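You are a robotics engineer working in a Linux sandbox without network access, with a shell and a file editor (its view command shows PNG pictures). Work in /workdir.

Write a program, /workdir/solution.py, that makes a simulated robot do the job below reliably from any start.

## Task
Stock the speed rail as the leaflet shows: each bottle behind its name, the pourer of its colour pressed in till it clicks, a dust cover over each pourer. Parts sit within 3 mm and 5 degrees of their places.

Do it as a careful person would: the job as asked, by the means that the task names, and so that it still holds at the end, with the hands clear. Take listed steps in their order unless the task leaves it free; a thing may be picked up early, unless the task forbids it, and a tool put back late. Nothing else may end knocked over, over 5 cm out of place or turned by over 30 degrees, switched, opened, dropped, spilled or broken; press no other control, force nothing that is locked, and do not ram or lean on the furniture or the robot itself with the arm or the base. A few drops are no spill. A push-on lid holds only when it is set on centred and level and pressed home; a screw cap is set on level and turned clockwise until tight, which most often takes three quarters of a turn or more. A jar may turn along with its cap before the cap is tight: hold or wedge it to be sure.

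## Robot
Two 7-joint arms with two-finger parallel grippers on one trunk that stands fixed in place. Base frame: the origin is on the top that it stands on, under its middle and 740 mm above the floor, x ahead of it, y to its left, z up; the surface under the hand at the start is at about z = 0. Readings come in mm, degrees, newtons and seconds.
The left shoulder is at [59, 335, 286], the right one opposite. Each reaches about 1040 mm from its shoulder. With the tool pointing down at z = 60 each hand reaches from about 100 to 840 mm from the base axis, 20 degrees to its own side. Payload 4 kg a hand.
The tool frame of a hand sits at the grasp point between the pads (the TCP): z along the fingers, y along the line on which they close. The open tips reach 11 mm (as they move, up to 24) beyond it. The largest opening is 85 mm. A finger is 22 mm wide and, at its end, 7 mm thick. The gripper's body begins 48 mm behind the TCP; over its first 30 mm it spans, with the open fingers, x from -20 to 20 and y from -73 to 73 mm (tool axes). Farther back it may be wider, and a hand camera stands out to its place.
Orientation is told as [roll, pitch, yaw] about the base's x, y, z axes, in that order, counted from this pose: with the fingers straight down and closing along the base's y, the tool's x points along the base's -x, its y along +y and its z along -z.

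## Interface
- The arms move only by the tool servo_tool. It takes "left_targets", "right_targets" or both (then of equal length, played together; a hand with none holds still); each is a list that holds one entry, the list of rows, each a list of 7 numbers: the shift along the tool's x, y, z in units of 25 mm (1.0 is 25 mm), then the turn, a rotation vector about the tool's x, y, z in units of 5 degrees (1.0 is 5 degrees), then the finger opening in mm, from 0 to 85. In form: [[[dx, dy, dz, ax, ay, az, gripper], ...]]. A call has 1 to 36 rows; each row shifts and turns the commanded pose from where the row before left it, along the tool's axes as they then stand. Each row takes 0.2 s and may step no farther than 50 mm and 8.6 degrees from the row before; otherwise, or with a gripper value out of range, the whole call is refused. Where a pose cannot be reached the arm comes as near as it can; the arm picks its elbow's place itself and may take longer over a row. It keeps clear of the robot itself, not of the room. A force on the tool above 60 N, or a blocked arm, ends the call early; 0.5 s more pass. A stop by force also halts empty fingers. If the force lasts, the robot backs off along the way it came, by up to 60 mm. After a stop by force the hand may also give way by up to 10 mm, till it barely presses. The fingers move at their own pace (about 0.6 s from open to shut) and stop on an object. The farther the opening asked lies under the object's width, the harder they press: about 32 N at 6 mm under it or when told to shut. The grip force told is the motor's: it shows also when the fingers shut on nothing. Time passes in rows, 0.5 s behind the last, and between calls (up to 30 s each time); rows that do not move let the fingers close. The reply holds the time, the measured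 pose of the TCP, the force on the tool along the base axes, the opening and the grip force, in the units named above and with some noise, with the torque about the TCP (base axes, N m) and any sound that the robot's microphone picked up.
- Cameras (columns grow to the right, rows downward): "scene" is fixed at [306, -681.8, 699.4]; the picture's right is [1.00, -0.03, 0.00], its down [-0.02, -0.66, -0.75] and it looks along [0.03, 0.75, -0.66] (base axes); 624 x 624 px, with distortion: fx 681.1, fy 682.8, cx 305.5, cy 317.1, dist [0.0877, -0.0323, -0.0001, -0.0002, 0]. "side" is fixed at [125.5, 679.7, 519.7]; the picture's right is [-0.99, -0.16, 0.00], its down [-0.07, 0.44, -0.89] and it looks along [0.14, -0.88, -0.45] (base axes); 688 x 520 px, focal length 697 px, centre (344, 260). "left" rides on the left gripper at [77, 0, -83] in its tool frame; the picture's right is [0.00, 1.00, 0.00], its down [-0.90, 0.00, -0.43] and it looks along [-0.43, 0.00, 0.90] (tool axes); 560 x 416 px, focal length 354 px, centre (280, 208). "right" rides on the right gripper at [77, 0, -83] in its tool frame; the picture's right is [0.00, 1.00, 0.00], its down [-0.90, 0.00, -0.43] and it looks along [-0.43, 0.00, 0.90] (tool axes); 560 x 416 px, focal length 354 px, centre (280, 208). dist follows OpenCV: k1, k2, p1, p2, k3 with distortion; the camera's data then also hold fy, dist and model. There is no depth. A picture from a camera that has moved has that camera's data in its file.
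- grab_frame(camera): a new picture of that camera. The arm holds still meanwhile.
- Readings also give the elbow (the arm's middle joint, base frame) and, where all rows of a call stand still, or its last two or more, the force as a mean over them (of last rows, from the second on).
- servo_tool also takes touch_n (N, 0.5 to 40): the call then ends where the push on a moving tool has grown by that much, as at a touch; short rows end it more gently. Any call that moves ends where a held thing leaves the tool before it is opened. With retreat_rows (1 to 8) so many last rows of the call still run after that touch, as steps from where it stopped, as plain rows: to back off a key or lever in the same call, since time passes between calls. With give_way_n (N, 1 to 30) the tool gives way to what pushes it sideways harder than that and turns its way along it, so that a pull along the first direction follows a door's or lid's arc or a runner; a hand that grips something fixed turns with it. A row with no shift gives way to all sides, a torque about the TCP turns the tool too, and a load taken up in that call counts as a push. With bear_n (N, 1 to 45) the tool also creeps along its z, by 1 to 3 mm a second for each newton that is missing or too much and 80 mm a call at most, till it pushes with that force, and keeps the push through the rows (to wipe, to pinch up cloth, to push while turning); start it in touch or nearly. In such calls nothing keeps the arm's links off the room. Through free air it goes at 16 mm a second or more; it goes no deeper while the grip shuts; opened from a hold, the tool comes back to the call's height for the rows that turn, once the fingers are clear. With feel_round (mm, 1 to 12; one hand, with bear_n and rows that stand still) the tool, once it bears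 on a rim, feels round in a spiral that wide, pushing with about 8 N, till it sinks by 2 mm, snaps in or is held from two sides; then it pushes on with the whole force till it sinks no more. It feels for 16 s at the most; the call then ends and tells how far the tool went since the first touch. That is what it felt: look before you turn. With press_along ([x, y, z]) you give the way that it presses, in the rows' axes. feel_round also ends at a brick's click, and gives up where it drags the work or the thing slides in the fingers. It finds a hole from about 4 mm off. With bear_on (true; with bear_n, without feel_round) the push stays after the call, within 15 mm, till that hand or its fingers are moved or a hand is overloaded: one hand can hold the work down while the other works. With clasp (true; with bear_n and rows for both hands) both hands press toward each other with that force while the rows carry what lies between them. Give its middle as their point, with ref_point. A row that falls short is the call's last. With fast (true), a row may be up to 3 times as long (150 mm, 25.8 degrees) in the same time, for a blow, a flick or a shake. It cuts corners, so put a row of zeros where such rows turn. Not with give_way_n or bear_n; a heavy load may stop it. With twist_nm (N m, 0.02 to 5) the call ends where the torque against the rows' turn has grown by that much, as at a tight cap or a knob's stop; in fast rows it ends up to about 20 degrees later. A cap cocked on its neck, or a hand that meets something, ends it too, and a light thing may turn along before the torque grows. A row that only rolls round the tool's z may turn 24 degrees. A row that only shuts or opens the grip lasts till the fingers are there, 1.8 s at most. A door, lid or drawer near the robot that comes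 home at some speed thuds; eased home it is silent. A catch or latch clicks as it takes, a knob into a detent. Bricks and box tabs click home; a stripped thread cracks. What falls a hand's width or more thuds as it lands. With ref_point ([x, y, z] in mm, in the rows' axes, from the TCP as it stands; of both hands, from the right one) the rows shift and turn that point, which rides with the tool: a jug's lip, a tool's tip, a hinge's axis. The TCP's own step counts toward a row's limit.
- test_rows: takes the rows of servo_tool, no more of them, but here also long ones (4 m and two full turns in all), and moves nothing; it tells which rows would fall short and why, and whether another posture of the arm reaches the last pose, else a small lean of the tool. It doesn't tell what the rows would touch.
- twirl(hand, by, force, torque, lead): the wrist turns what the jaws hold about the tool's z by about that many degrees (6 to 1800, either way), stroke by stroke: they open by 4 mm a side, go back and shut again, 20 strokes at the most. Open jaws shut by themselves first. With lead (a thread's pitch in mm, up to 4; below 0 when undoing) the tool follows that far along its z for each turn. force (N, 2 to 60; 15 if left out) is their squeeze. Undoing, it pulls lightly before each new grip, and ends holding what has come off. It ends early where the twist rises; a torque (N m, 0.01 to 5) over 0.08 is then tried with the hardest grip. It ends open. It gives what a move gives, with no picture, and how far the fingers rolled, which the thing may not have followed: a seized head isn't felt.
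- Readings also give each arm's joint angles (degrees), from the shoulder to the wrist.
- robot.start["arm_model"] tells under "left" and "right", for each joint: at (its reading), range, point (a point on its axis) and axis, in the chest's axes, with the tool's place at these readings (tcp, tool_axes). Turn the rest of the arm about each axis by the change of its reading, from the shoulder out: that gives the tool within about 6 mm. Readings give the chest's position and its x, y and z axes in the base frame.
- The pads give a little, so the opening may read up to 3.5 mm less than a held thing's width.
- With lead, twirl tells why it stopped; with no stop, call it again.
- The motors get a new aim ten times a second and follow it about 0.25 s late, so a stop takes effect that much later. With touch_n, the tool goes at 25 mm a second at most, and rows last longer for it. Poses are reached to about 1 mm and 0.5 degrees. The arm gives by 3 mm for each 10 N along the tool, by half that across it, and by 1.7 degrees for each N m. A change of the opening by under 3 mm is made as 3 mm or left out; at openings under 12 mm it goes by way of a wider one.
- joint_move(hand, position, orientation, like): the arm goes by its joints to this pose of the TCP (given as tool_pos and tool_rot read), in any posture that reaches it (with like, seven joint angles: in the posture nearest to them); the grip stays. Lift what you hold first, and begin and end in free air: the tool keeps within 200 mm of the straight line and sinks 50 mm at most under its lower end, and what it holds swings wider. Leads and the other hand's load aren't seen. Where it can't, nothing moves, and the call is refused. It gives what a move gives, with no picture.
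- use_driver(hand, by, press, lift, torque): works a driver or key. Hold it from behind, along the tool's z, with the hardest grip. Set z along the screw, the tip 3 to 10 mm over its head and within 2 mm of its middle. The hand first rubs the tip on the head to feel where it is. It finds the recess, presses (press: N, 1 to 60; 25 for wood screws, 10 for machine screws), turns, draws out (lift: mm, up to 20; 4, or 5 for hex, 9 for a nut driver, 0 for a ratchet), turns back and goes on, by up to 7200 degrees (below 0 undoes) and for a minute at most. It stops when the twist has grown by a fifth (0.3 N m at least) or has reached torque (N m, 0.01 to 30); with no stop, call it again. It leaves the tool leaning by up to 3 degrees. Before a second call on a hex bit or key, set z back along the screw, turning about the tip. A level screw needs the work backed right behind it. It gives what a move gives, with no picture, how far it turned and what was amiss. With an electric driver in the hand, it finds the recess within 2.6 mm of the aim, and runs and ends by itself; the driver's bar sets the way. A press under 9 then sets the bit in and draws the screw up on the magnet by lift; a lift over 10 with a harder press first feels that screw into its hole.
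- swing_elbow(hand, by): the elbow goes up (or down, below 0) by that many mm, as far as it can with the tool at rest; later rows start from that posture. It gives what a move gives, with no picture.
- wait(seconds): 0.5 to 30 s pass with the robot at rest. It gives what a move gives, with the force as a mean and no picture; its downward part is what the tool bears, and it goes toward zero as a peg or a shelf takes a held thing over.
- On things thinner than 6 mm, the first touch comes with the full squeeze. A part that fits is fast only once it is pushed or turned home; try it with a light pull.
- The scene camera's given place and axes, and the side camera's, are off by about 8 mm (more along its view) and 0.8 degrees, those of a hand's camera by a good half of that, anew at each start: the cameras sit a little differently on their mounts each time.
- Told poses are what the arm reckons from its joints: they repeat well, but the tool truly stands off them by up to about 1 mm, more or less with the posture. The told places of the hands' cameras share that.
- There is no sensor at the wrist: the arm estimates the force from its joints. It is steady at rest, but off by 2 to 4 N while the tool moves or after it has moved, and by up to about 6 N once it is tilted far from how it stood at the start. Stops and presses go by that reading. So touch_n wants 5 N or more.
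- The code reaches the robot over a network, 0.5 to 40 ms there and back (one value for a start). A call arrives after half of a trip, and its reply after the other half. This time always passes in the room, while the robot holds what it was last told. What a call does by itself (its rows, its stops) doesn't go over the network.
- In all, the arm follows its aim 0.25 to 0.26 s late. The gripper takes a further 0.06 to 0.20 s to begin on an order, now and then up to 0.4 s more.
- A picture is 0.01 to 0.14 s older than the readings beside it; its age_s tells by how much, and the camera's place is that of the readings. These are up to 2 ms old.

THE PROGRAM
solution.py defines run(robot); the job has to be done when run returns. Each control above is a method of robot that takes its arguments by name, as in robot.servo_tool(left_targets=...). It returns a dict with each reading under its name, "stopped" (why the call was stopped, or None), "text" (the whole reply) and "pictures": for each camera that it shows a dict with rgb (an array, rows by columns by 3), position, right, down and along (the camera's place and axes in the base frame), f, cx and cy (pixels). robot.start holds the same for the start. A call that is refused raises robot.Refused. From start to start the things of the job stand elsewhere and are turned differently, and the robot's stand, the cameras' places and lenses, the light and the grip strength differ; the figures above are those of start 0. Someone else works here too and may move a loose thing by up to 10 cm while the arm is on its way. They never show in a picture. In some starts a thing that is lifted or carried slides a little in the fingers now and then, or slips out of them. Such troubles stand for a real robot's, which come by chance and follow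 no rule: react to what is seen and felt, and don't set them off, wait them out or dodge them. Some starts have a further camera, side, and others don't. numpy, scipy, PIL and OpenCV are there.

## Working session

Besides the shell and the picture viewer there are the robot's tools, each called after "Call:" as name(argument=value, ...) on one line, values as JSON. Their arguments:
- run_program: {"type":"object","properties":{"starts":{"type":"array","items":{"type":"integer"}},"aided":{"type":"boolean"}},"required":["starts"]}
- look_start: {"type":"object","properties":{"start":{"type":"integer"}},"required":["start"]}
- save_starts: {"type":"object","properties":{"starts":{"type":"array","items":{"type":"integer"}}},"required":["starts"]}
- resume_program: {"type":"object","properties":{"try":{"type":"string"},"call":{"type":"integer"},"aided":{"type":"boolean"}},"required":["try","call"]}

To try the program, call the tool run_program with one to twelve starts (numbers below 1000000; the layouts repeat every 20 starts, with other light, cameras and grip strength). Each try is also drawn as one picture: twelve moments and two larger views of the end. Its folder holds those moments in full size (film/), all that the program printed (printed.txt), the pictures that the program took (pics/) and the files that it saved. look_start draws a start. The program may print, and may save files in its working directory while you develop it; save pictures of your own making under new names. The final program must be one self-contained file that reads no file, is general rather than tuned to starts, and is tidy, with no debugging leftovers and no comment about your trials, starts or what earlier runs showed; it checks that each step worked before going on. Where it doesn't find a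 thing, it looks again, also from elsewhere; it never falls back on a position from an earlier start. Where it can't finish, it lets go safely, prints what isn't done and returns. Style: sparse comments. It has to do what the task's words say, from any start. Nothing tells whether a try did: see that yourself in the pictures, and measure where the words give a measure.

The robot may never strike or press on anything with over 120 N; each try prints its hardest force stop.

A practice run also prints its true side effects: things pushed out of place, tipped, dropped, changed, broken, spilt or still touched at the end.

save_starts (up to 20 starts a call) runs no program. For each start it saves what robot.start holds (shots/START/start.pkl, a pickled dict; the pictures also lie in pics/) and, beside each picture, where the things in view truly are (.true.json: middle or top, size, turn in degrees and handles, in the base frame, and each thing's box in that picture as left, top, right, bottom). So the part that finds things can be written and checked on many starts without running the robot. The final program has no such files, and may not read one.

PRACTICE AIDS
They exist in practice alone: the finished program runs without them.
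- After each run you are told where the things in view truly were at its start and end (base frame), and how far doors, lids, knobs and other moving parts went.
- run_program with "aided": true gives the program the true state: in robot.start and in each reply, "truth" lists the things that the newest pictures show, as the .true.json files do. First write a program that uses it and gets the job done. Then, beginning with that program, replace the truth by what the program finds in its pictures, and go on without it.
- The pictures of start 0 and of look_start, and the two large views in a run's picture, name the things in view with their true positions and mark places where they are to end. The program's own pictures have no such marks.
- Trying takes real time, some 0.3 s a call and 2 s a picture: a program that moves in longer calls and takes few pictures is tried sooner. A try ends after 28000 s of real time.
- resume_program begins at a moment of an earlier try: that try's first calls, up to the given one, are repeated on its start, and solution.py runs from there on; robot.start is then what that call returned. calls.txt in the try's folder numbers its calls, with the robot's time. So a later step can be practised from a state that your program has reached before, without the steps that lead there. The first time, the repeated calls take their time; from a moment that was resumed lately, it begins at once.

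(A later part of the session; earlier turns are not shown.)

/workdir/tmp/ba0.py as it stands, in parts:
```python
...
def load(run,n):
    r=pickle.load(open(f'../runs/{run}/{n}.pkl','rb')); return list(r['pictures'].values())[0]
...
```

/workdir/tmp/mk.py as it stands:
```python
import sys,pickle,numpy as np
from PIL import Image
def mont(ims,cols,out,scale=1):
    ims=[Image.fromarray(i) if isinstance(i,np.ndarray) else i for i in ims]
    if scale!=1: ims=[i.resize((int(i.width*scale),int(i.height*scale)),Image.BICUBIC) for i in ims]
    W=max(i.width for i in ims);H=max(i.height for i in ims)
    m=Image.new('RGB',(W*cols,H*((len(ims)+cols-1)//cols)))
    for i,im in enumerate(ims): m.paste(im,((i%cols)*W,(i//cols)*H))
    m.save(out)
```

View /workdir/tmp/o.png

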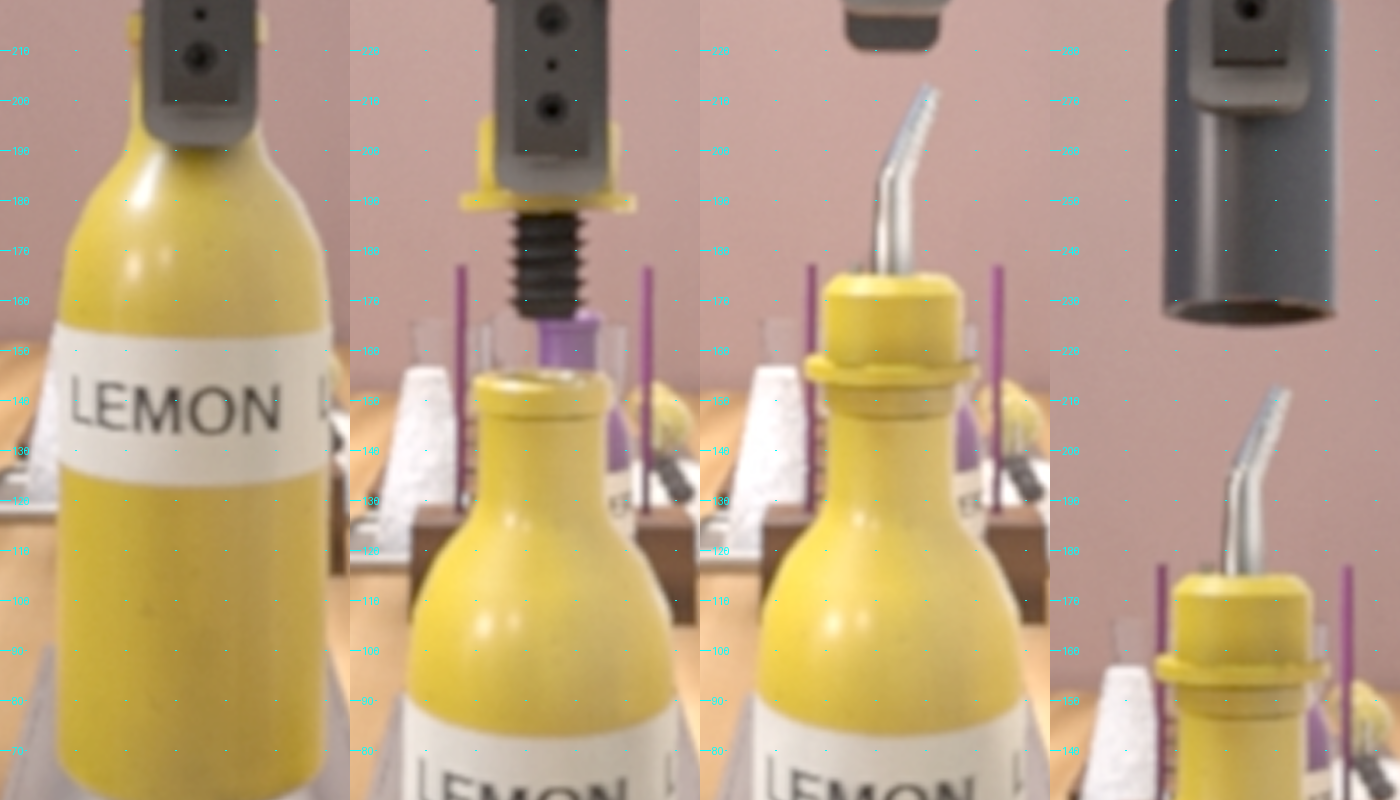

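```bash
cd /workdir/tmp; python3 -c "
from mk import *
import glob
r=pickle.load(open('../runs/004_start0/b5.pkl','rb'))['state']; print(r['right_joint angles'],r['right_elbow'])
f=sorted(glob.glob('../runs/004_start0/film/*.png'))
mont([Image.open(f[3]).convert('RGB'),Image.open('../shots/4/pics/000_scene.png').convert('RGB'),Image.open('../shots/16/pics/000_side.png').convert('RGB'),],3,'o.png',.8)
"
```

```text
[-24.6, 123.0, -165.5, 131.0, 74.4, 106.4, 176.1] [374.1, -494.1, 58.0]
```

View /workdir/tmp/o.png

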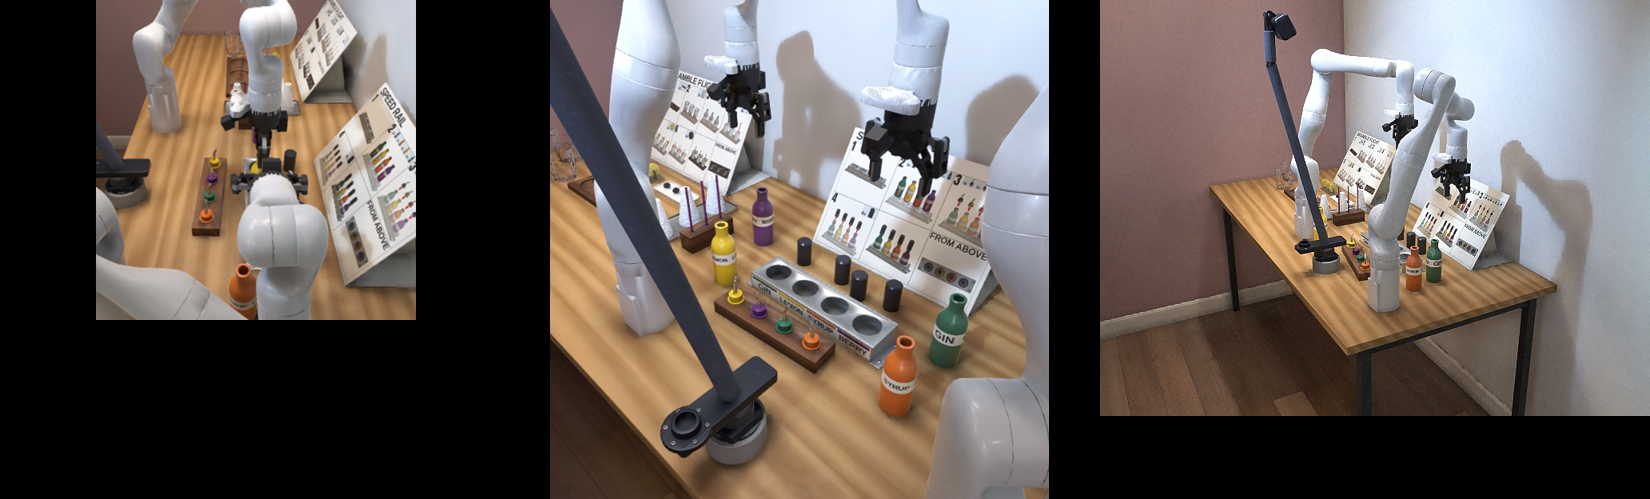

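```bash
mkdir -p /workdir/dev; cd /workdir/dev; cat > rec.py <<'E'

# ---- development recorder (not part of the final program)
import pickle as _pk
class _Rec:
    def __init__(s,robot):
        s._r=robot; s.start=robot.start; s.Refused=robot.Refused; s.n=0; s.state=robot.start; s.log=open('calls.log','w'); s.truth=robot.start.get('truth')
    def __getattr__(s,name):
        f=getattr(s._r,name)
        def call(**kw):
            r=f(**kw); s.n+=1
            if r.get('truth'): s.truth=r['truth']
            if name=='grab_frame':
                _pk.dump(dict(cam=kw['camera'],pic=r['pictures'][kw['camera']],truth=r.get('truth'),state={k:v for k,v in s.state.items() if k not in('pictures','truth','arm_model')}),open(f'f{s.n:04d}.pkl','wb'))
                s.log.write(f'{s.n} pic {kw["camera"]}\n')
            elif 't' in r:
                s.state=r; h='left' if 'left_targets' in kw or kw.get('hand')=='left' else 'right'
                ex={k:v for k,v in r.items() if not k.startswith(('left_','right_','chest','left joints','right joints','stopped','stops so')) and k not in('t','text','truth','pictures')}
                s.log.write(f"{s.n} t={r['t']} {name[:5]} {h[0]} {r[h+'_tool_pos']} {r[h+'_tool_rot']} F{r[h+'_wrist_force']} w{r[h+'_width']}/{r[h+'_finger_force']} ez{r[h+'_elbow'][2]:.0f} j7 {r[h+'_joint angles'][6]:.0f} {(r['stopped'] or '')[:90]} {ex or ''}\n")
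            else: s.log.write(f'{s.n} {name} {r["text"][:300]}\n')
            s.log.flush()
            return r
        return call
_run=run
def run(robot):
    _run(_Rec(robot))
E
cat > col.py <<'E'
import numpy as np
from scipy.spatial.transform import Rotation as Rot
R0=np.diag([-1.,1.,-1.])
def ori(r=0,p=0,y=0): return Rot.from_euler('xyz',[r,p,y],degrees=True).as_matrix()@R0
class Arm:
    def __init__(s,robot,h):
        s.r=robot;s.h=h;s.p=np.array(robot.start[h+'_tool_pos']);s.a=np.array(robot.start[h+'_tool_rot']);s.sg=1 if h=='left' else -1
    def go(s,p,yaw,pitch=0,g=85):
        p=np.array(p,float);a=np.array([0,pitch,yaw],float)
        n=int(max(1,np.ceil(np.linalg.norm(p-s.p)/45),np.ceil(np.linalg.norm(a-s.a)/8)))
        rows=[]
        for i in range(n):
            A=ori(*(s.a+(a-s.a)*i/n));B=ori(*(s.a+(a-s.a)*(i+1)/n))
            rows.append([*map(float,A.T@(p-s.p)/n/25),*map(float,Rot.from_matrix(A.T@B).as_rotvec(degrees=True)/5),g])
        rows.append([0]*6+[g])
        for k in range(0,len(rows),36): s.r.servo_tool(**{s.h+'_targets':[rows[k:k+36]]})
        s.p,s.a=p,a
    def pic(s): s.r.grab_frame(camera=s.h)
def run(robot):
    L,R=Arm(robot,'left'),Arm(robot,'right')
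    T=robot.start['truth']
    po=np.mean([t['centre'] for t in T if 'pourer' in t['name'] and 'block' not in t['name']],0);co=np.mean([t['centre'] for t in T if 'cover' in t['name']],0)
    c=(po*.45+co*.55)[:2]
    R.go([330,-480,380],-90)
    for a in (L,R):
        s=a.sg
        a.go([300,0,400],90*s);a.pic()
        a.go([400,120*s,400],180*s);a.pic()
        a.go([c[0],c[1]+40*s,220],180*s);a.pic()
        a.go([c[0],c[1]-30*s,220],90*s);a.pic()
        a.go([c[0]-70,c[1],220],0);a.pic()
        a.go([330,480*s,380],90*s)
E
cat col.py rec.py > ../solution.py
```

```text
(no output)
```

Call:
run_program(starts=[21,24,36,37], aided=true)

```text
start 21: the program ran to its end; ended at 36 s after 23 calls; force stops 1, the hardest at 62 N; side effects: none; picture: runs/005_start21/film.png
truly, at the start (base frame, mm): green house bottle middle [410.0, -321.0, 75.0], turned 22.0 degrees; dust cover middle [422.0, 53.0, 32.0], turned -153.0 degrees; yellow house bottle middle [200.0, 168.0, 75.0], turned -95.0 degrees; dust cover middle [443.0, -36.0, 32.0], turned -96.0 degrees; orange house bottle middle [285.0, -338.0, 75.0], turned 144.0 degrees; dust cover middle [425.0, -109.0, 32.0], turned -95.0 degrees; purple house bottle middle [415.0, 164.0, 75.0], turned -85.0 degrees; dust cover middle [413.0, -223.0, 32.0], turned -75.0 degrees; green pourer middle [171.0, -118.0, 49.0], turned -39.0 degrees; yellow pourer middle [147.0, 12.0, 49.0], turned 26.0 degrees; orange pourer middle [183.0, -183.0, 49.0], turned 91.0 degrees; purple pourer middle [159.0, -53.0, 49.0], turned 156.0 degrees; leaflet middle [582.0, -64.0, 133.0], turned -88.0 degrees; purple straw middle [365.0, 325.0, 88.0], turned -90.0 degrees; purple straw middle [320.0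, 325.0, 88.0], turned -90.0 degrees; purple straw middle [275.0, 325.0, 88.0], turned -90.0 degrees
truly, at the end (base frame, mm): green house bottle middle [410.0, -321.0, 75.0], turned 22.0 degrees; dust cover middle [422.0, 53.0, 32.0], turned -153.0 degrees; yellow house bottle middle [200.0, 168.0, 75.0], turned -95.0 degrees; dust cover middle [443.0, -36.0, 32.0], turned -96.0 degrees; orange house bottle middle [285.0, -338.0, 75.0], turned 144.0 degrees; dust cover middle [425.0, -109.0, 32.0], turned -95.0 degrees; purple house bottle middle [415.0, 164.0, 75.0], turned -85.0 degrees; dust cover middle [413.0, -223.0, 32.0], turned -75.0 degrees; green pourer middle [171.0, -118.0, 49.0], turned -39.0 degrees; yellow pourer middle [147.0, 12.0, 49.0], turned 26.0 degrees; orange pourer middle [183.0, -183.0, 49.0], turned 91.0 degrees; purple pourer middle [159.0, -53.0, 49.0], turned 156.0 degrees; purple straw middle [320.0, 325.0, 88.0], turned -90.0 degrees; purple straw middle [365.0, 325.0, 88.0], turned -90.0 degrees; purple straw middle [275.0, 325.0, 88.0], turned -90.0 degrees; ice cone middle [340.0, 430.0, 54.0], turned -20.0 degrees

start 24: the program ran to its end; ended at 40 s after 23 calls; force stops 0; side effects: none; picture: runs/005_start24/film.png
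truly, at the start (base frame, mm): green house bottle middle [374.0, -161.0, 75.0], turned 33.0 degrees; dust cover middle [420.0, 232.0, 32.0], turned -55.0 degrees; yellow house bottle middle [246.0, 315.0, 75.0], turned -71.0 degrees; dust cover middle [427.0, 121.0, 32.0], turned -76.0 degrees; orange house bottle middle [223.0, -152.0, 75.0], turned -70.0 degrees; dust cover middle [406.0, 60.0, 32.0], turned 3.0 degrees; purple house bottle middle [416.0, 368.0, 75.0], turned -122.0 degrees; dust cover middle [430.0, -11.0, 32.0], turned -87.0 degrees; green pourer middle [203.0, 88.0, 49.0], turned -46.0 degrees; yellow pourer middle [194.0, 220.0, 49.0], turned 19.0 degrees; orange pourer middle [208.0, 22.0, 49.0], turned 84.0 degrees; purple pourer middle [199.0, 154.0, 49.0], turned 149.0 degrees; leaflet middle [597.0, 65.0, 133.0], turned -89.0 degrees; purple straw middle [365.0, 475.0, 88.0], turned -90.0 degrees; purple straw middle [320.0, 475.0, 88.0], turned -90.0 degrees; purple straw middle [275.0, 475.0, 88.0], turned -90.0 degrees
truly, at the end (base frame, mm): green house bottle middle [374.0, -161.0, 75.0], turned 33.0 degrees; dust cover middle [420.0, 232.0, 32.0], turned -55.0 degrees; yellow house bottle middle [246.0, 315.0, 75.0], turned -71.0 degrees; dust cover middle [427.0, 121.0, 32.0], turned -76.0 degrees; orange house bottle middle [223.0, -152.0, 75.0], turned -70.0 degrees; dust cover middle [406.0, 60.0, 32.0], turned 3.0 degrees; purple house bottle middle [416.0, 368.0, 75.0], turned -122.0 degrees; dust cover middle [430.0, -11.0, 32.0], turned -87.0 degrees; green pourer middle [203.0, 88.0, 49.0], turned -46.0 degrees; yellow pourer middle [194.0, 220.0, 49.0], turned 19.0 degrees; orange pourer middle [208.0, 22.0,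 49.0], turned 84.0 degrees; purple pourer middle [199.0, 154.0, 49.0], turned 149.0 degrees; purple straw middle [320.0, 475.0, 88.0], turned -90.0 degrees; purple straw middle [365.0, 475.0, 88.0], turned -90.0 degrees; purple straw middle [275.0, 475.0, 88.0], turned -90.0 degrees; ice cone middle [340.0, 580.0, 54.0], turned -20.0 degrees

start 36: the program ran to its end; ended at 39 s after 23 calls; force stops 0; side effects: none; picture: runs/005_start36/film.png
truly, at the start (base frame, mm): green house bottle middle [292.0, -259.0, 75.0], turned -116.0 degrees; dust cover middle [374.0, 111.0, 32.0], turned -115.0 degrees; yellow house bottle middle [78.0, 232.0, 75.0], turned -83.0 degrees; dust cover middle [365.0, 11.0, 32.0], turned -85.0 degrees; orange house bottle middle [199.0, -279.0, 75.0], turned -45.0 degrees; dust cover middle [377.0, -50.0, 32.0], turned -82.0 degrees; purple house bottle middle [406.0, 249.0, 75.0], turned -99.0 degrees; dust cover middle [368.0, -141.0, 32.0], turned -94.0 degrees; green pourer middle [112.0, -57.0, 49.0], turned -62.0 degrees; yellow pourer middle [139.0, 72.0, 49.0], turned 3.0 degrees; orange pourer middle [98.0, -121.0, 49.0], turned 68.0 degrees; purple pourer middle [125.0, 8.0, 49.0], turned 133.0 degrees; leaflet middle [547.0, -63.0, 133.0], turned -91.0 degrees; purple straw middle [315.0, 375.0, 88.0], turned -90.0 degrees; purple straw middle [270.0, 375.0, 88.0], turned -90.0 degrees; purple straw middle [225.0, 375.0, 88.0], turned -90.0 degrees
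truly, at the end (base frame, mm): green house bottle middle [292.0, -259.0, 75.0], turned -116.0 degrees; dust cover middle [374.0, 111.0, 32.0], turned -115.0 degrees; yellow house bottle middle [78.0, 232.0, 75.0], turned -83.0 degrees; dust cover middle [365.0, 11.0, 32.0], turned -85.0 degrees; orange house bottle middle [199.0, -279.0, 75.0], turned -45.0 degrees; dust cover middle [377.0, -50.0, 32.0], turned -82.0 degrees; purple house bottle middle [406.0, 249.0, 75.0], turned -99.0 degrees; dust cover middle [368.0, -141.0, 32.0], turned -94.0 degrees; green pourer middle [112.0, -57.0, 49.0], turned -62.0 degrees; yellow pourer middle [139.0, 72.0, 49.0], turned 3.0 degrees; orange pourer middle [98.0, -121.0, 49.0], turned 68.0 degrees; purple pourer middle [125.0, 8.0, 49.0], turned 133.0 degrees; purple straw middle [315.0, 375.0, 88.0], turned -90.0 degrees; purple straw middle [270.0, 375.0, 88.0], turned -90.0 degrees; purple straw middle [225.0, 375.0, 88.0], turned -90.0 degrees; ice cone middle [290.0, 480.0, 54.0], turned -20.0 degrees

start 37: the program ran to its end; ended at 38 s after 23 calls; force stops 0; side effects: none; picture: runs/005_start37/film.png
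truly, at the start (base frame, mm): green house bottle middle [451.0, -450.0, 75.0], turned -108.0 degrees; dust cover middle [452.0, 16.0, 32.0], turned -121.0 degrees; yellow house bottle middle [237.0, 143.0, 75.0], turned -110.0 degrees; dust cover middle [502.0, -82.0, 32.0], turned -46.0 degrees; orange house bottle middle [286.0, -359.0, 75.0], turned 140.0 degrees; dust cover middle [454.0, -158.0, 32.0], turned -110.0 degrees; purple house bottle middle [473.0, 119.0, 75.0], turned -23.0 degrees; dust cover middle [455.0, -265.0, 32.0], turned -113.0 degrees; green pourer middle [211.0, -134.0, 49.0], turned -44.0 degrees; yellow pourer middle [198.0, -3.0, 49.0], turned 21.0 degrees; orange pourer middle [218.0, -200.0, 49.0], turned 86.0 degrees; purple pourer middle [205.0, -68.0, 49.0], turned 151.0 degrees; leaflet middle [649.0, -79.0, 133.0], turned -89.0 degrees; purple straw middle [415.0, 275.0, 88.0], turned -90.0 degrees; purple straw middle [370.0, 275.0, 88.0], turned -90.0 degrees; purple straw middle [325.0, 275.0, 88.0], turned -90.0 degrees
truly, at the end (base frame, mm): green house bottle middle [451.0, -450.0, 75.0], turned -108.0 degrees; dust cover middle [452.0, 16.0, 32.0], turned -121.0 degrees; yellow house bottle middle [237.0, 143.0, 75.0], turned -110.0 degrees; dust cover middle [502.0, -82.0, 32.0], turned -46.0 degrees; orange house bottle middle [286.0, -359.0, 75.0], turned 140.0 degrees; dust cover middle [454.0, -158.0, 32.0], turned -110.0 degrees; purple house bottle middle [473.0, 119.0, 75.0], turned -23.0 degrees; dust cover middle [455.0, -265.0, 32.0], turned -113.0 degrees; green pourer middle [211.0, -134.0, 49.0], turned -44.0 degrees; yellow pourer middle [198.0, -3.0, 49.0], turned 21.0 degrees; orange pourer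 middle [218.0, -200.0, 49.0], turned 86.0 degrees; purple pourer middle [205.0, -68.0, 49.0], turned 151.0 degrees; ice cone middle [300.0, 380.0, 54.0], turned -90.0 degrees; purple straw middle [325.0, 275.0, 88.0], turned -90.0 degrees; purple straw middle [370.0, 275.0, 88.0], turned -90.0 degrees; ice cone middle [390.0, 380.0, 54.0], turned -20.0 degrees
```

```bash
cd /workdir; ls runs; grep -v pic runs/*_start36/calls.log | cut -c1-220; cd dev; cp ../tmp/mk.py .; python3 -c "
from mk import *
import glob
ims=[]
for d in ('21','36'):
    ims+=[pickle.load(open(f,'rb'))['pic']['rgb'] for f in sorted(glob.glob(f'../runs/*_start{d}/f0*.pkl'))]
mont(ims,5,'o.png',.6)
"
```

```text
002_start0
003_start0
004_start0
005_start21
005_start24
005_start36
005_start37
1 t=3.2 servo r [329.3, -480.7, 380.0] [0.1, 0.2, -90.1] F[-3.2, 2.1, -2.2] w85.2/0.1 ez707 j7 120  
2 t=6.3 servo l [299.8, 0.0, 399.7] [-0.1, -0.2, 90.2] F[-1.2, -1.4, 0.5] w85.2/0.0 ez691 j7 27  
4 t=9.4 servo l [400.6, 120.3, 399.1] [0.2, 0.0, -179.8] F[-1.3, -2.5, 0.5] w85.2/0.0 ez697 j7 -35  
6 t=11.3 servo l [257.1, 19.2, 219.2] [0.1, 0.0, -179.9] F[-0.6, -2.0, 0.7] w85.2/0.1 ez692 j7 -65  
8 t=14.5 servo l [257.3, -50.7, 219.3] [-0.1, -0.1, 90.0] F[-1.8, -1.0, 1.1] w85.2/0.2 ez660 j7 8  
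10 t=17.6 servo l [187.6, -21.1, 219.2] [-0.3, 0.0, 0.2] F[-0.7, -1.4, 1.5] w85.2/0.1 ez648 j7 76  
12 t=21.6 servo l [329.7, 480.1, 379.5] [0.1, 0.3, 90.1] F[-1.1, -1.9, 1.1] w85.2/0.0 ez707 j7 120  
13 t=24.7 servo r [299.7, -0.2, 400.1] [0.0, -0.1, -90.1] F[-1.7, 1.3, 0.5] w85.2/0.1 ez684 j7 21  
15 t=27.8 servo r [399.7, -120.4, 400.0] [-0.1, 0.1, -179.8] F[-2.1, 0.5, 0.5] w85.2/0.0 ez695 j7 -38  
17 t=29.8 servo r [257.1, -61.1, 219.4] [0.0, 0.2, 179.8] F[-1.1, -1.0, 0.5] w85.2/0.1 ez697 j7 -64  
19 t=33.0 servo r [257.3, 8.9, 219.7] [0.3, 0.0, -90.0] F[-1.8, -0.4, -1.7] w85.2/0.0 ez664 j7 5  
21 t=36.1 servo r [187.5, -21.1, 219.7] [0.0, 0.1, 0.2] F[-0.6, -0.2, -0.1] w85.2/0.0 ez630 j7 69  
23 t=39.2 servo r [329.6, -480.1, 379.2] [0.2, 0.0, -90.2] F[-2.3, 1.0, 0.3] w85.2/0.1 ez613 j7 69  
```

View /workdir/dev/o.png

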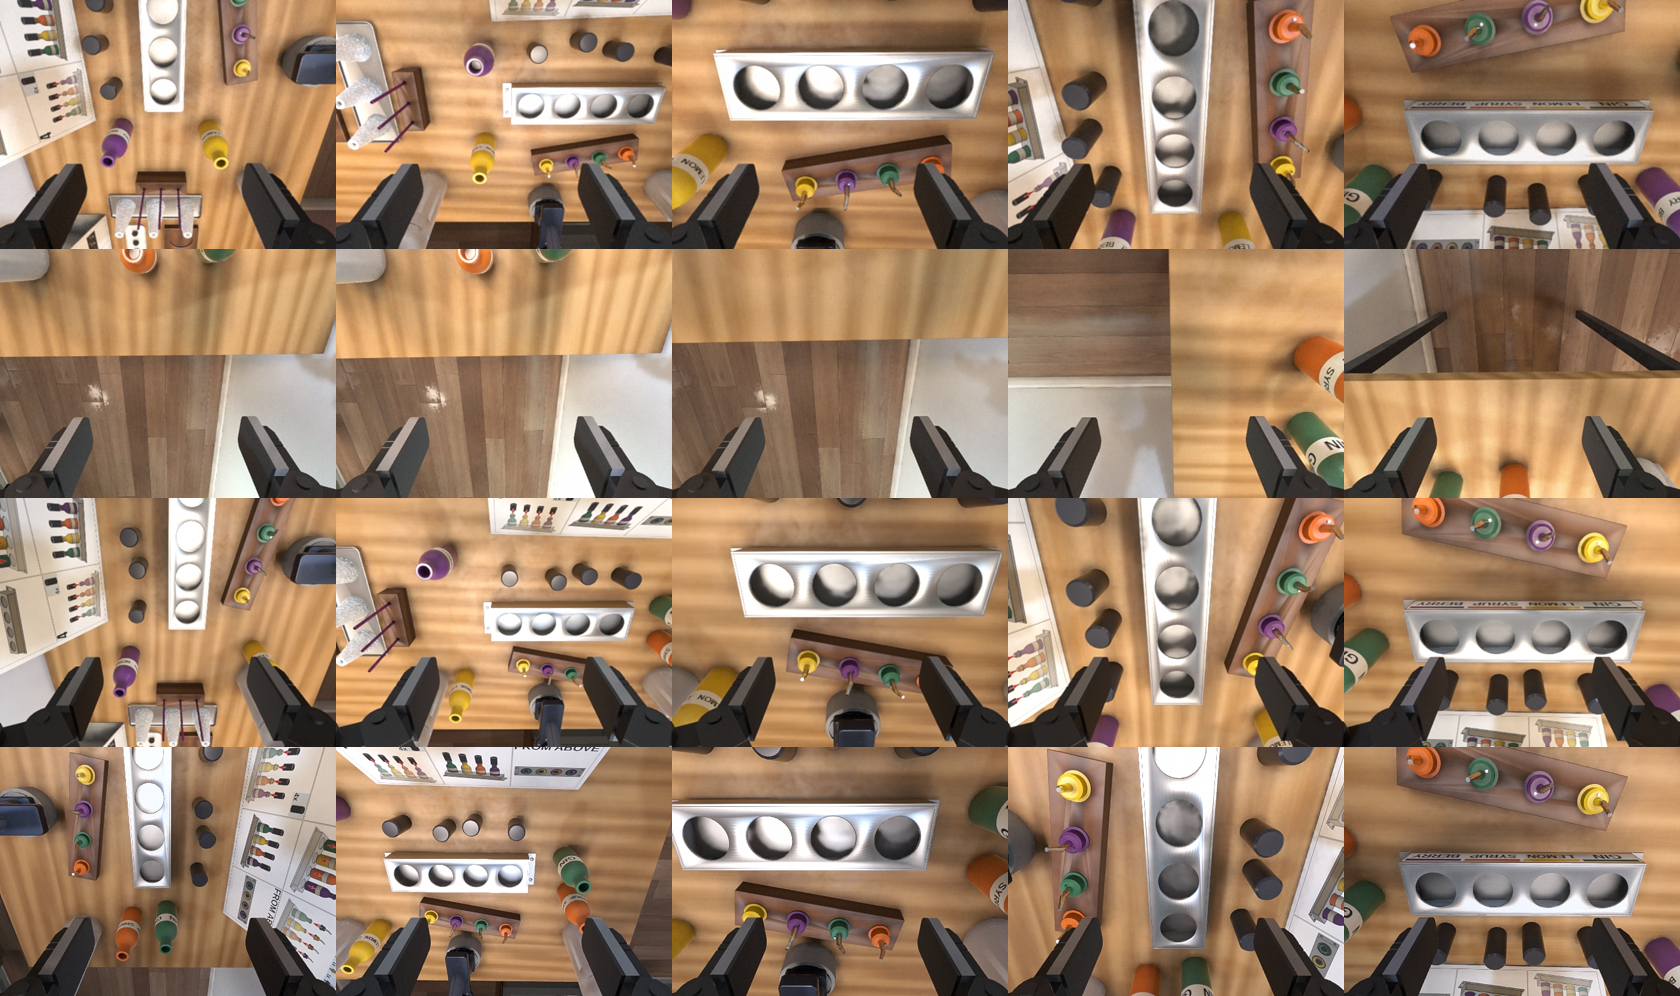

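```bash
cd /workdir; grep -v pic runs/*_start21/calls.log | cut -c1-520 | sed -n '1p;7,10p'; grep -v pic runs/*_start37/calls.log | cut -c1-220 | sed -n '1p;7,14p';  grep -v pic runs/*_start24/calls.log | cut -c1-220 | sed -n '1p;7,14p'; cd dev; python3 -c "
from mk import *
import glob
for f in sorted(glob.glob('../runs/*_start21/f0*.pkl'))[4:7]:
    s=pickle.load(open(f,'rb'))['state']; print(s['right_joint angles'],s['right_elbow'],s['left_elbow']); 
    if s['stopped']: print(s['text'][-900:])
for k in range(20):
    s=pickle.load(open(f'../shots/{k}/start.pkl','rb')); print(k,s['left_joint angles'],s['right_joint angles'])
"
```

```text
1 t=3.2 servo r [330.5, -479.6, 379.7] [0.3, -0.1, -89.9] F[1.4, 0.2, -1.4] w85.2/0.1 ez561 j7 -175  
12 t=22.4 servo l [329.9, 480.0, 379.2] [0.2, 0.1, 90.1] F[-0.6, 0.7, -0.9] w85.2/0.0 ez707 j7 119  
13 t=23.1 servo r [326.9, -442.2, 380.1] [0.3, -0.3, -89.8] F[0.3, -1.0, 0.8] w85.2/0.1 ez547 j7 -175  {'right hand out of reach, approached as far as the arm can': 'row 1 (row 1: joint 6, 7 at its end (1 is at the shoulder); short by 6.0 mm and 0.0 degrees)'}
15 t=23.9 servo r [326.8, -443.8, 379.8] [0.2, -0.2, -90.3] F[0.3, -0.6, -1.0] w85.2/0.2 ez547 j7 -175  {'right hand out of reach, approached as far as the arm can': 'row 1 (row 1: joint 6, 7 at its end (1 is at the shoulder); short by 12.0 mm and 7.0 degrees)'}
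17 t=25.7 servo r [329.1, -535.5, 199.8] [0.2, -0.1, -90.4] F[0.9, -0.4, 0.0] w85.2/0.0 ez484 j7 -163  
1 t=3.2 servo r [329.9, -479.9, 380.3] [0.1, -0.2, -90.1] F[1.3, -1.1, -1.6] w85.3/0.1 ez689 j7 97  
12 t=21.3 servo l [329.8, 480.3, 379.9] [0.3, 0.0, 90.1] F[-1.4, 1.2, 0.2] w85.3/0.1 ez707 j7 119  
13 t=24.2 servo r [300.4, 0.9, 399.6] [0.0, -0.1, -90.0] F[0.3, 0.7, -1.2] w85.3/0.1 ez689 j7 49  
15 t=27.3 servo r [400.2, -120.1, 399.1] [-0.2, 0.0, -180.0] F[1.0, -1.7, -2.2] w85.3/0.0 ez683 j7 -12  
17 t=29.0 servo r [350.1, -153.7, 219.5] [-0.2, 0.0, -179.9] F[0.5, -1.1, -2.3] w85.3/0.1 ez686 j7 -8  
19 t=32.2 servo r [350.2, -83.1, 219.2] [0.1, -0.1, -90.0] F[1.0, -0.9, -1.2] w85.3/0.1 ez684 j7 66  
21 t=35.3 servo r [280.0, -112.9, 219.7] [-0.1, 0.0, 0.1] F[0.9, -2.0, -1.6] w85.3/0.0 ez702 j7 145  
23 t=38.4 servo r [330.3, -480.6, 379.1] [0.0, 0.0, -89.8] F[-0.1, -1.6, -1.4] w85.3/0.1 ez706 j7 125  
1 t=3.3 servo r [330.6, -480.4, 380.4] [0.0, 0.1, -90.0] F[-0.8, 2.6, -1.3] w85.2/0.1 ez706 j7 118  
12 t=21.7 servo l [329.7, 479.9, 380.4] [0.0, 0.0, 89.9] F[0.6, -0.2, 1.4] w85.2/0.1 ez695 j7 102  
13 t=24.6 servo r [299.5, 0.2, 399.8] [0.1, 0.0, -89.9] F[-3.3, 0.1, 0.2] w85.2/0.1 ez696 j7 34  
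15 t=27.7 servo r [400.8, -120.9, 400.4] [-0.2, -0.1, -179.8] F[-0.7, 3.8, -2.5] w85.2/0.1 ez698 j7 -30  
17 t=29.8 servo r [321.4, 69.6, 219.7] [0.0, -0.1, -179.6] F[-1.4, -0.4, 0.1] w85.2/0.1 ez660 j7 -55  
19 t=33.0 servo r [321.9, 139.2, 220.0] [0.0, -0.1, -89.9] F[-1.0, 1.1, -0.7] w85.2/0.1 ez626 j7 21  
21 t=36.1 servo r [251.7, 109.3, 220.3] [0.1, 0.3, 0.2] F[0.7, 2.4, -1.6] w85.2/0.0 ez638 j7 94  
23 t=39.7 servo r [330.2, -480.3, 380.0] [-0.2, -0.2, -89.9] F[-0.9, 3.2, -2.0] w85.2/0.1 ez707 j7 119  
[28.5, 48.4, 130.2, 95.4, -39.3, 114.7, -175.3] [346.9, -192.2, 561.0] [277.2, 216.1, 627.9]
[33.7, 50.9, 135.6, 97.8, -38.2, 117.4, -175.2] [343.0, -161.1, 547.0] [54.1, 331.7, 707.1]
[33.2, 51.0, 135.4, 97.8, -38.3, 117.4, -175.4] [345.0, -163.1, 547.0] [54.1, 331.7, 707.1]
0 [-5.5, 16.7, -37.6, 91.7, 10.5, 75.2, 146.3] [-37.2, 30.6, -75.8, 81.8, 29.6, 89.9, 143.5]
1 [4.1, 18.0, -30.5, 85.1, 9.2, 79.3, 144.9] [-30.8, 33.0, -69.5, 86.5, 31.0, 82.0, 140.1]
2 [-17.1, 27.2, -49.1, 81.9, 20.5, 80.2, 147.8] [3.2, 17.5, -32.2, 79.7, 9.2, 85.4, 145.1]
3 [35.2, 32.7, 58.9, 80.3, -27.7, 82.4, -156.8] [-4.1, 18.8, -42.1, 81.4, 12.5, 84.6, 142.4]
4 [24.4, 20.5, 57.3, 97.0, -18.0, 72.4, -143.2] [43.4, 19.3, -2.2, 81.4, 0.8, 79.4, 134.3]
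5 [43.9, 20.2, 69.8, 103.9, -20.2, 70.0, -148.2] [42.4, 18.7, -3.0, 81.6, 1.0, 79.8, 134.7]
6 [-53.2, 34.8, -83.8, 100.8, 35.5, 77.6, 142.0] [25.3, 12.6, -17.6, 84.6, 3.8, 83.4, 137.2]
7 [-7.9, 21.8, -43.9, 96.7, 16.1, 68.1, 139.9] [-11.9, 17.2, -46.8, 87.5, 12.7, 80.7, 144.5]
8 [-37.3, 33.1, -72.2, 92.8, 32.2, 77.8, 140.7] [7.3, 24.4, -32.6, 88.8, 13.7, 70.8, 137.9]
9 [121.2, -48.8, 76.1, 105.4, 47.2, 90.1, 128.3] [21.6, 22.7, -16.7, 76.0, 6.4, 82.1, 142.0]
10 [-33.6, 27.0, -60.8, 92.9, 24.3, 74.5, 148.7] [-8.7, 18.5, -44.2, 89.3, 13.1, 77.5, 143.1]
11 [47.1, 19.7, 71.6, 92.7, -18.9, 81.4, -153.7] [7.2, 23.1, -32.5, 86.1, 12.6, 74.5, 139.0]
12 [-26.2, 9.6, -49.7, 92.5, 7.4, 81.2, 155.9] [-2.4, 19.4, -38.8, 88.2, 12.4, 76.7, 142.4]
13 [-13.3, 23.3, -34.5, 91.8, 13.8, 69.2, 156.0] [-4.8, 19.1, -39.6, 92.3, 12.7, 73.2, 143.1]
14 [-2.6, 22.1, -44.6, 81.9, 15.5, 82.2, 138.0] [-39.1, 37.2, -81.8, 89.1, 36.9, 85.7, 136.1]
15 [-15.6, 28.5, -48.2, 83.7, 21.4, 77.3, 146.2] [-23.7, 31.6, -63.7, 80.2, 28.1, 85.2, 141.3]
16 [-4.3, 14.8, -36.0, 84.2, 8.7, 83.9, 148.4] [-11.9, 20.4, -46.3, 97.7, 15.7, 68.6, 141.5]
17 [12.7, 25.4, -28.0, 86.3, 12.2, 71.4, 137.7] [-45.5, 35.6, -86.1, 89.2, 35.5, 88.3, 139.1]
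18 [1.7, 9.6, -21.6, 87.4, 3.6, 83.6, 156.5] [1.8, 22.4, -39.3, 83.2, 14.2, 79.5, 138.4]
19 [129.4, -23.6, 87.9, 94.1, 23.7, 87.0, 137.0] [-2.1, 21.2, -37.8, 94.5, 13.7, 69.0, 141.3]
```

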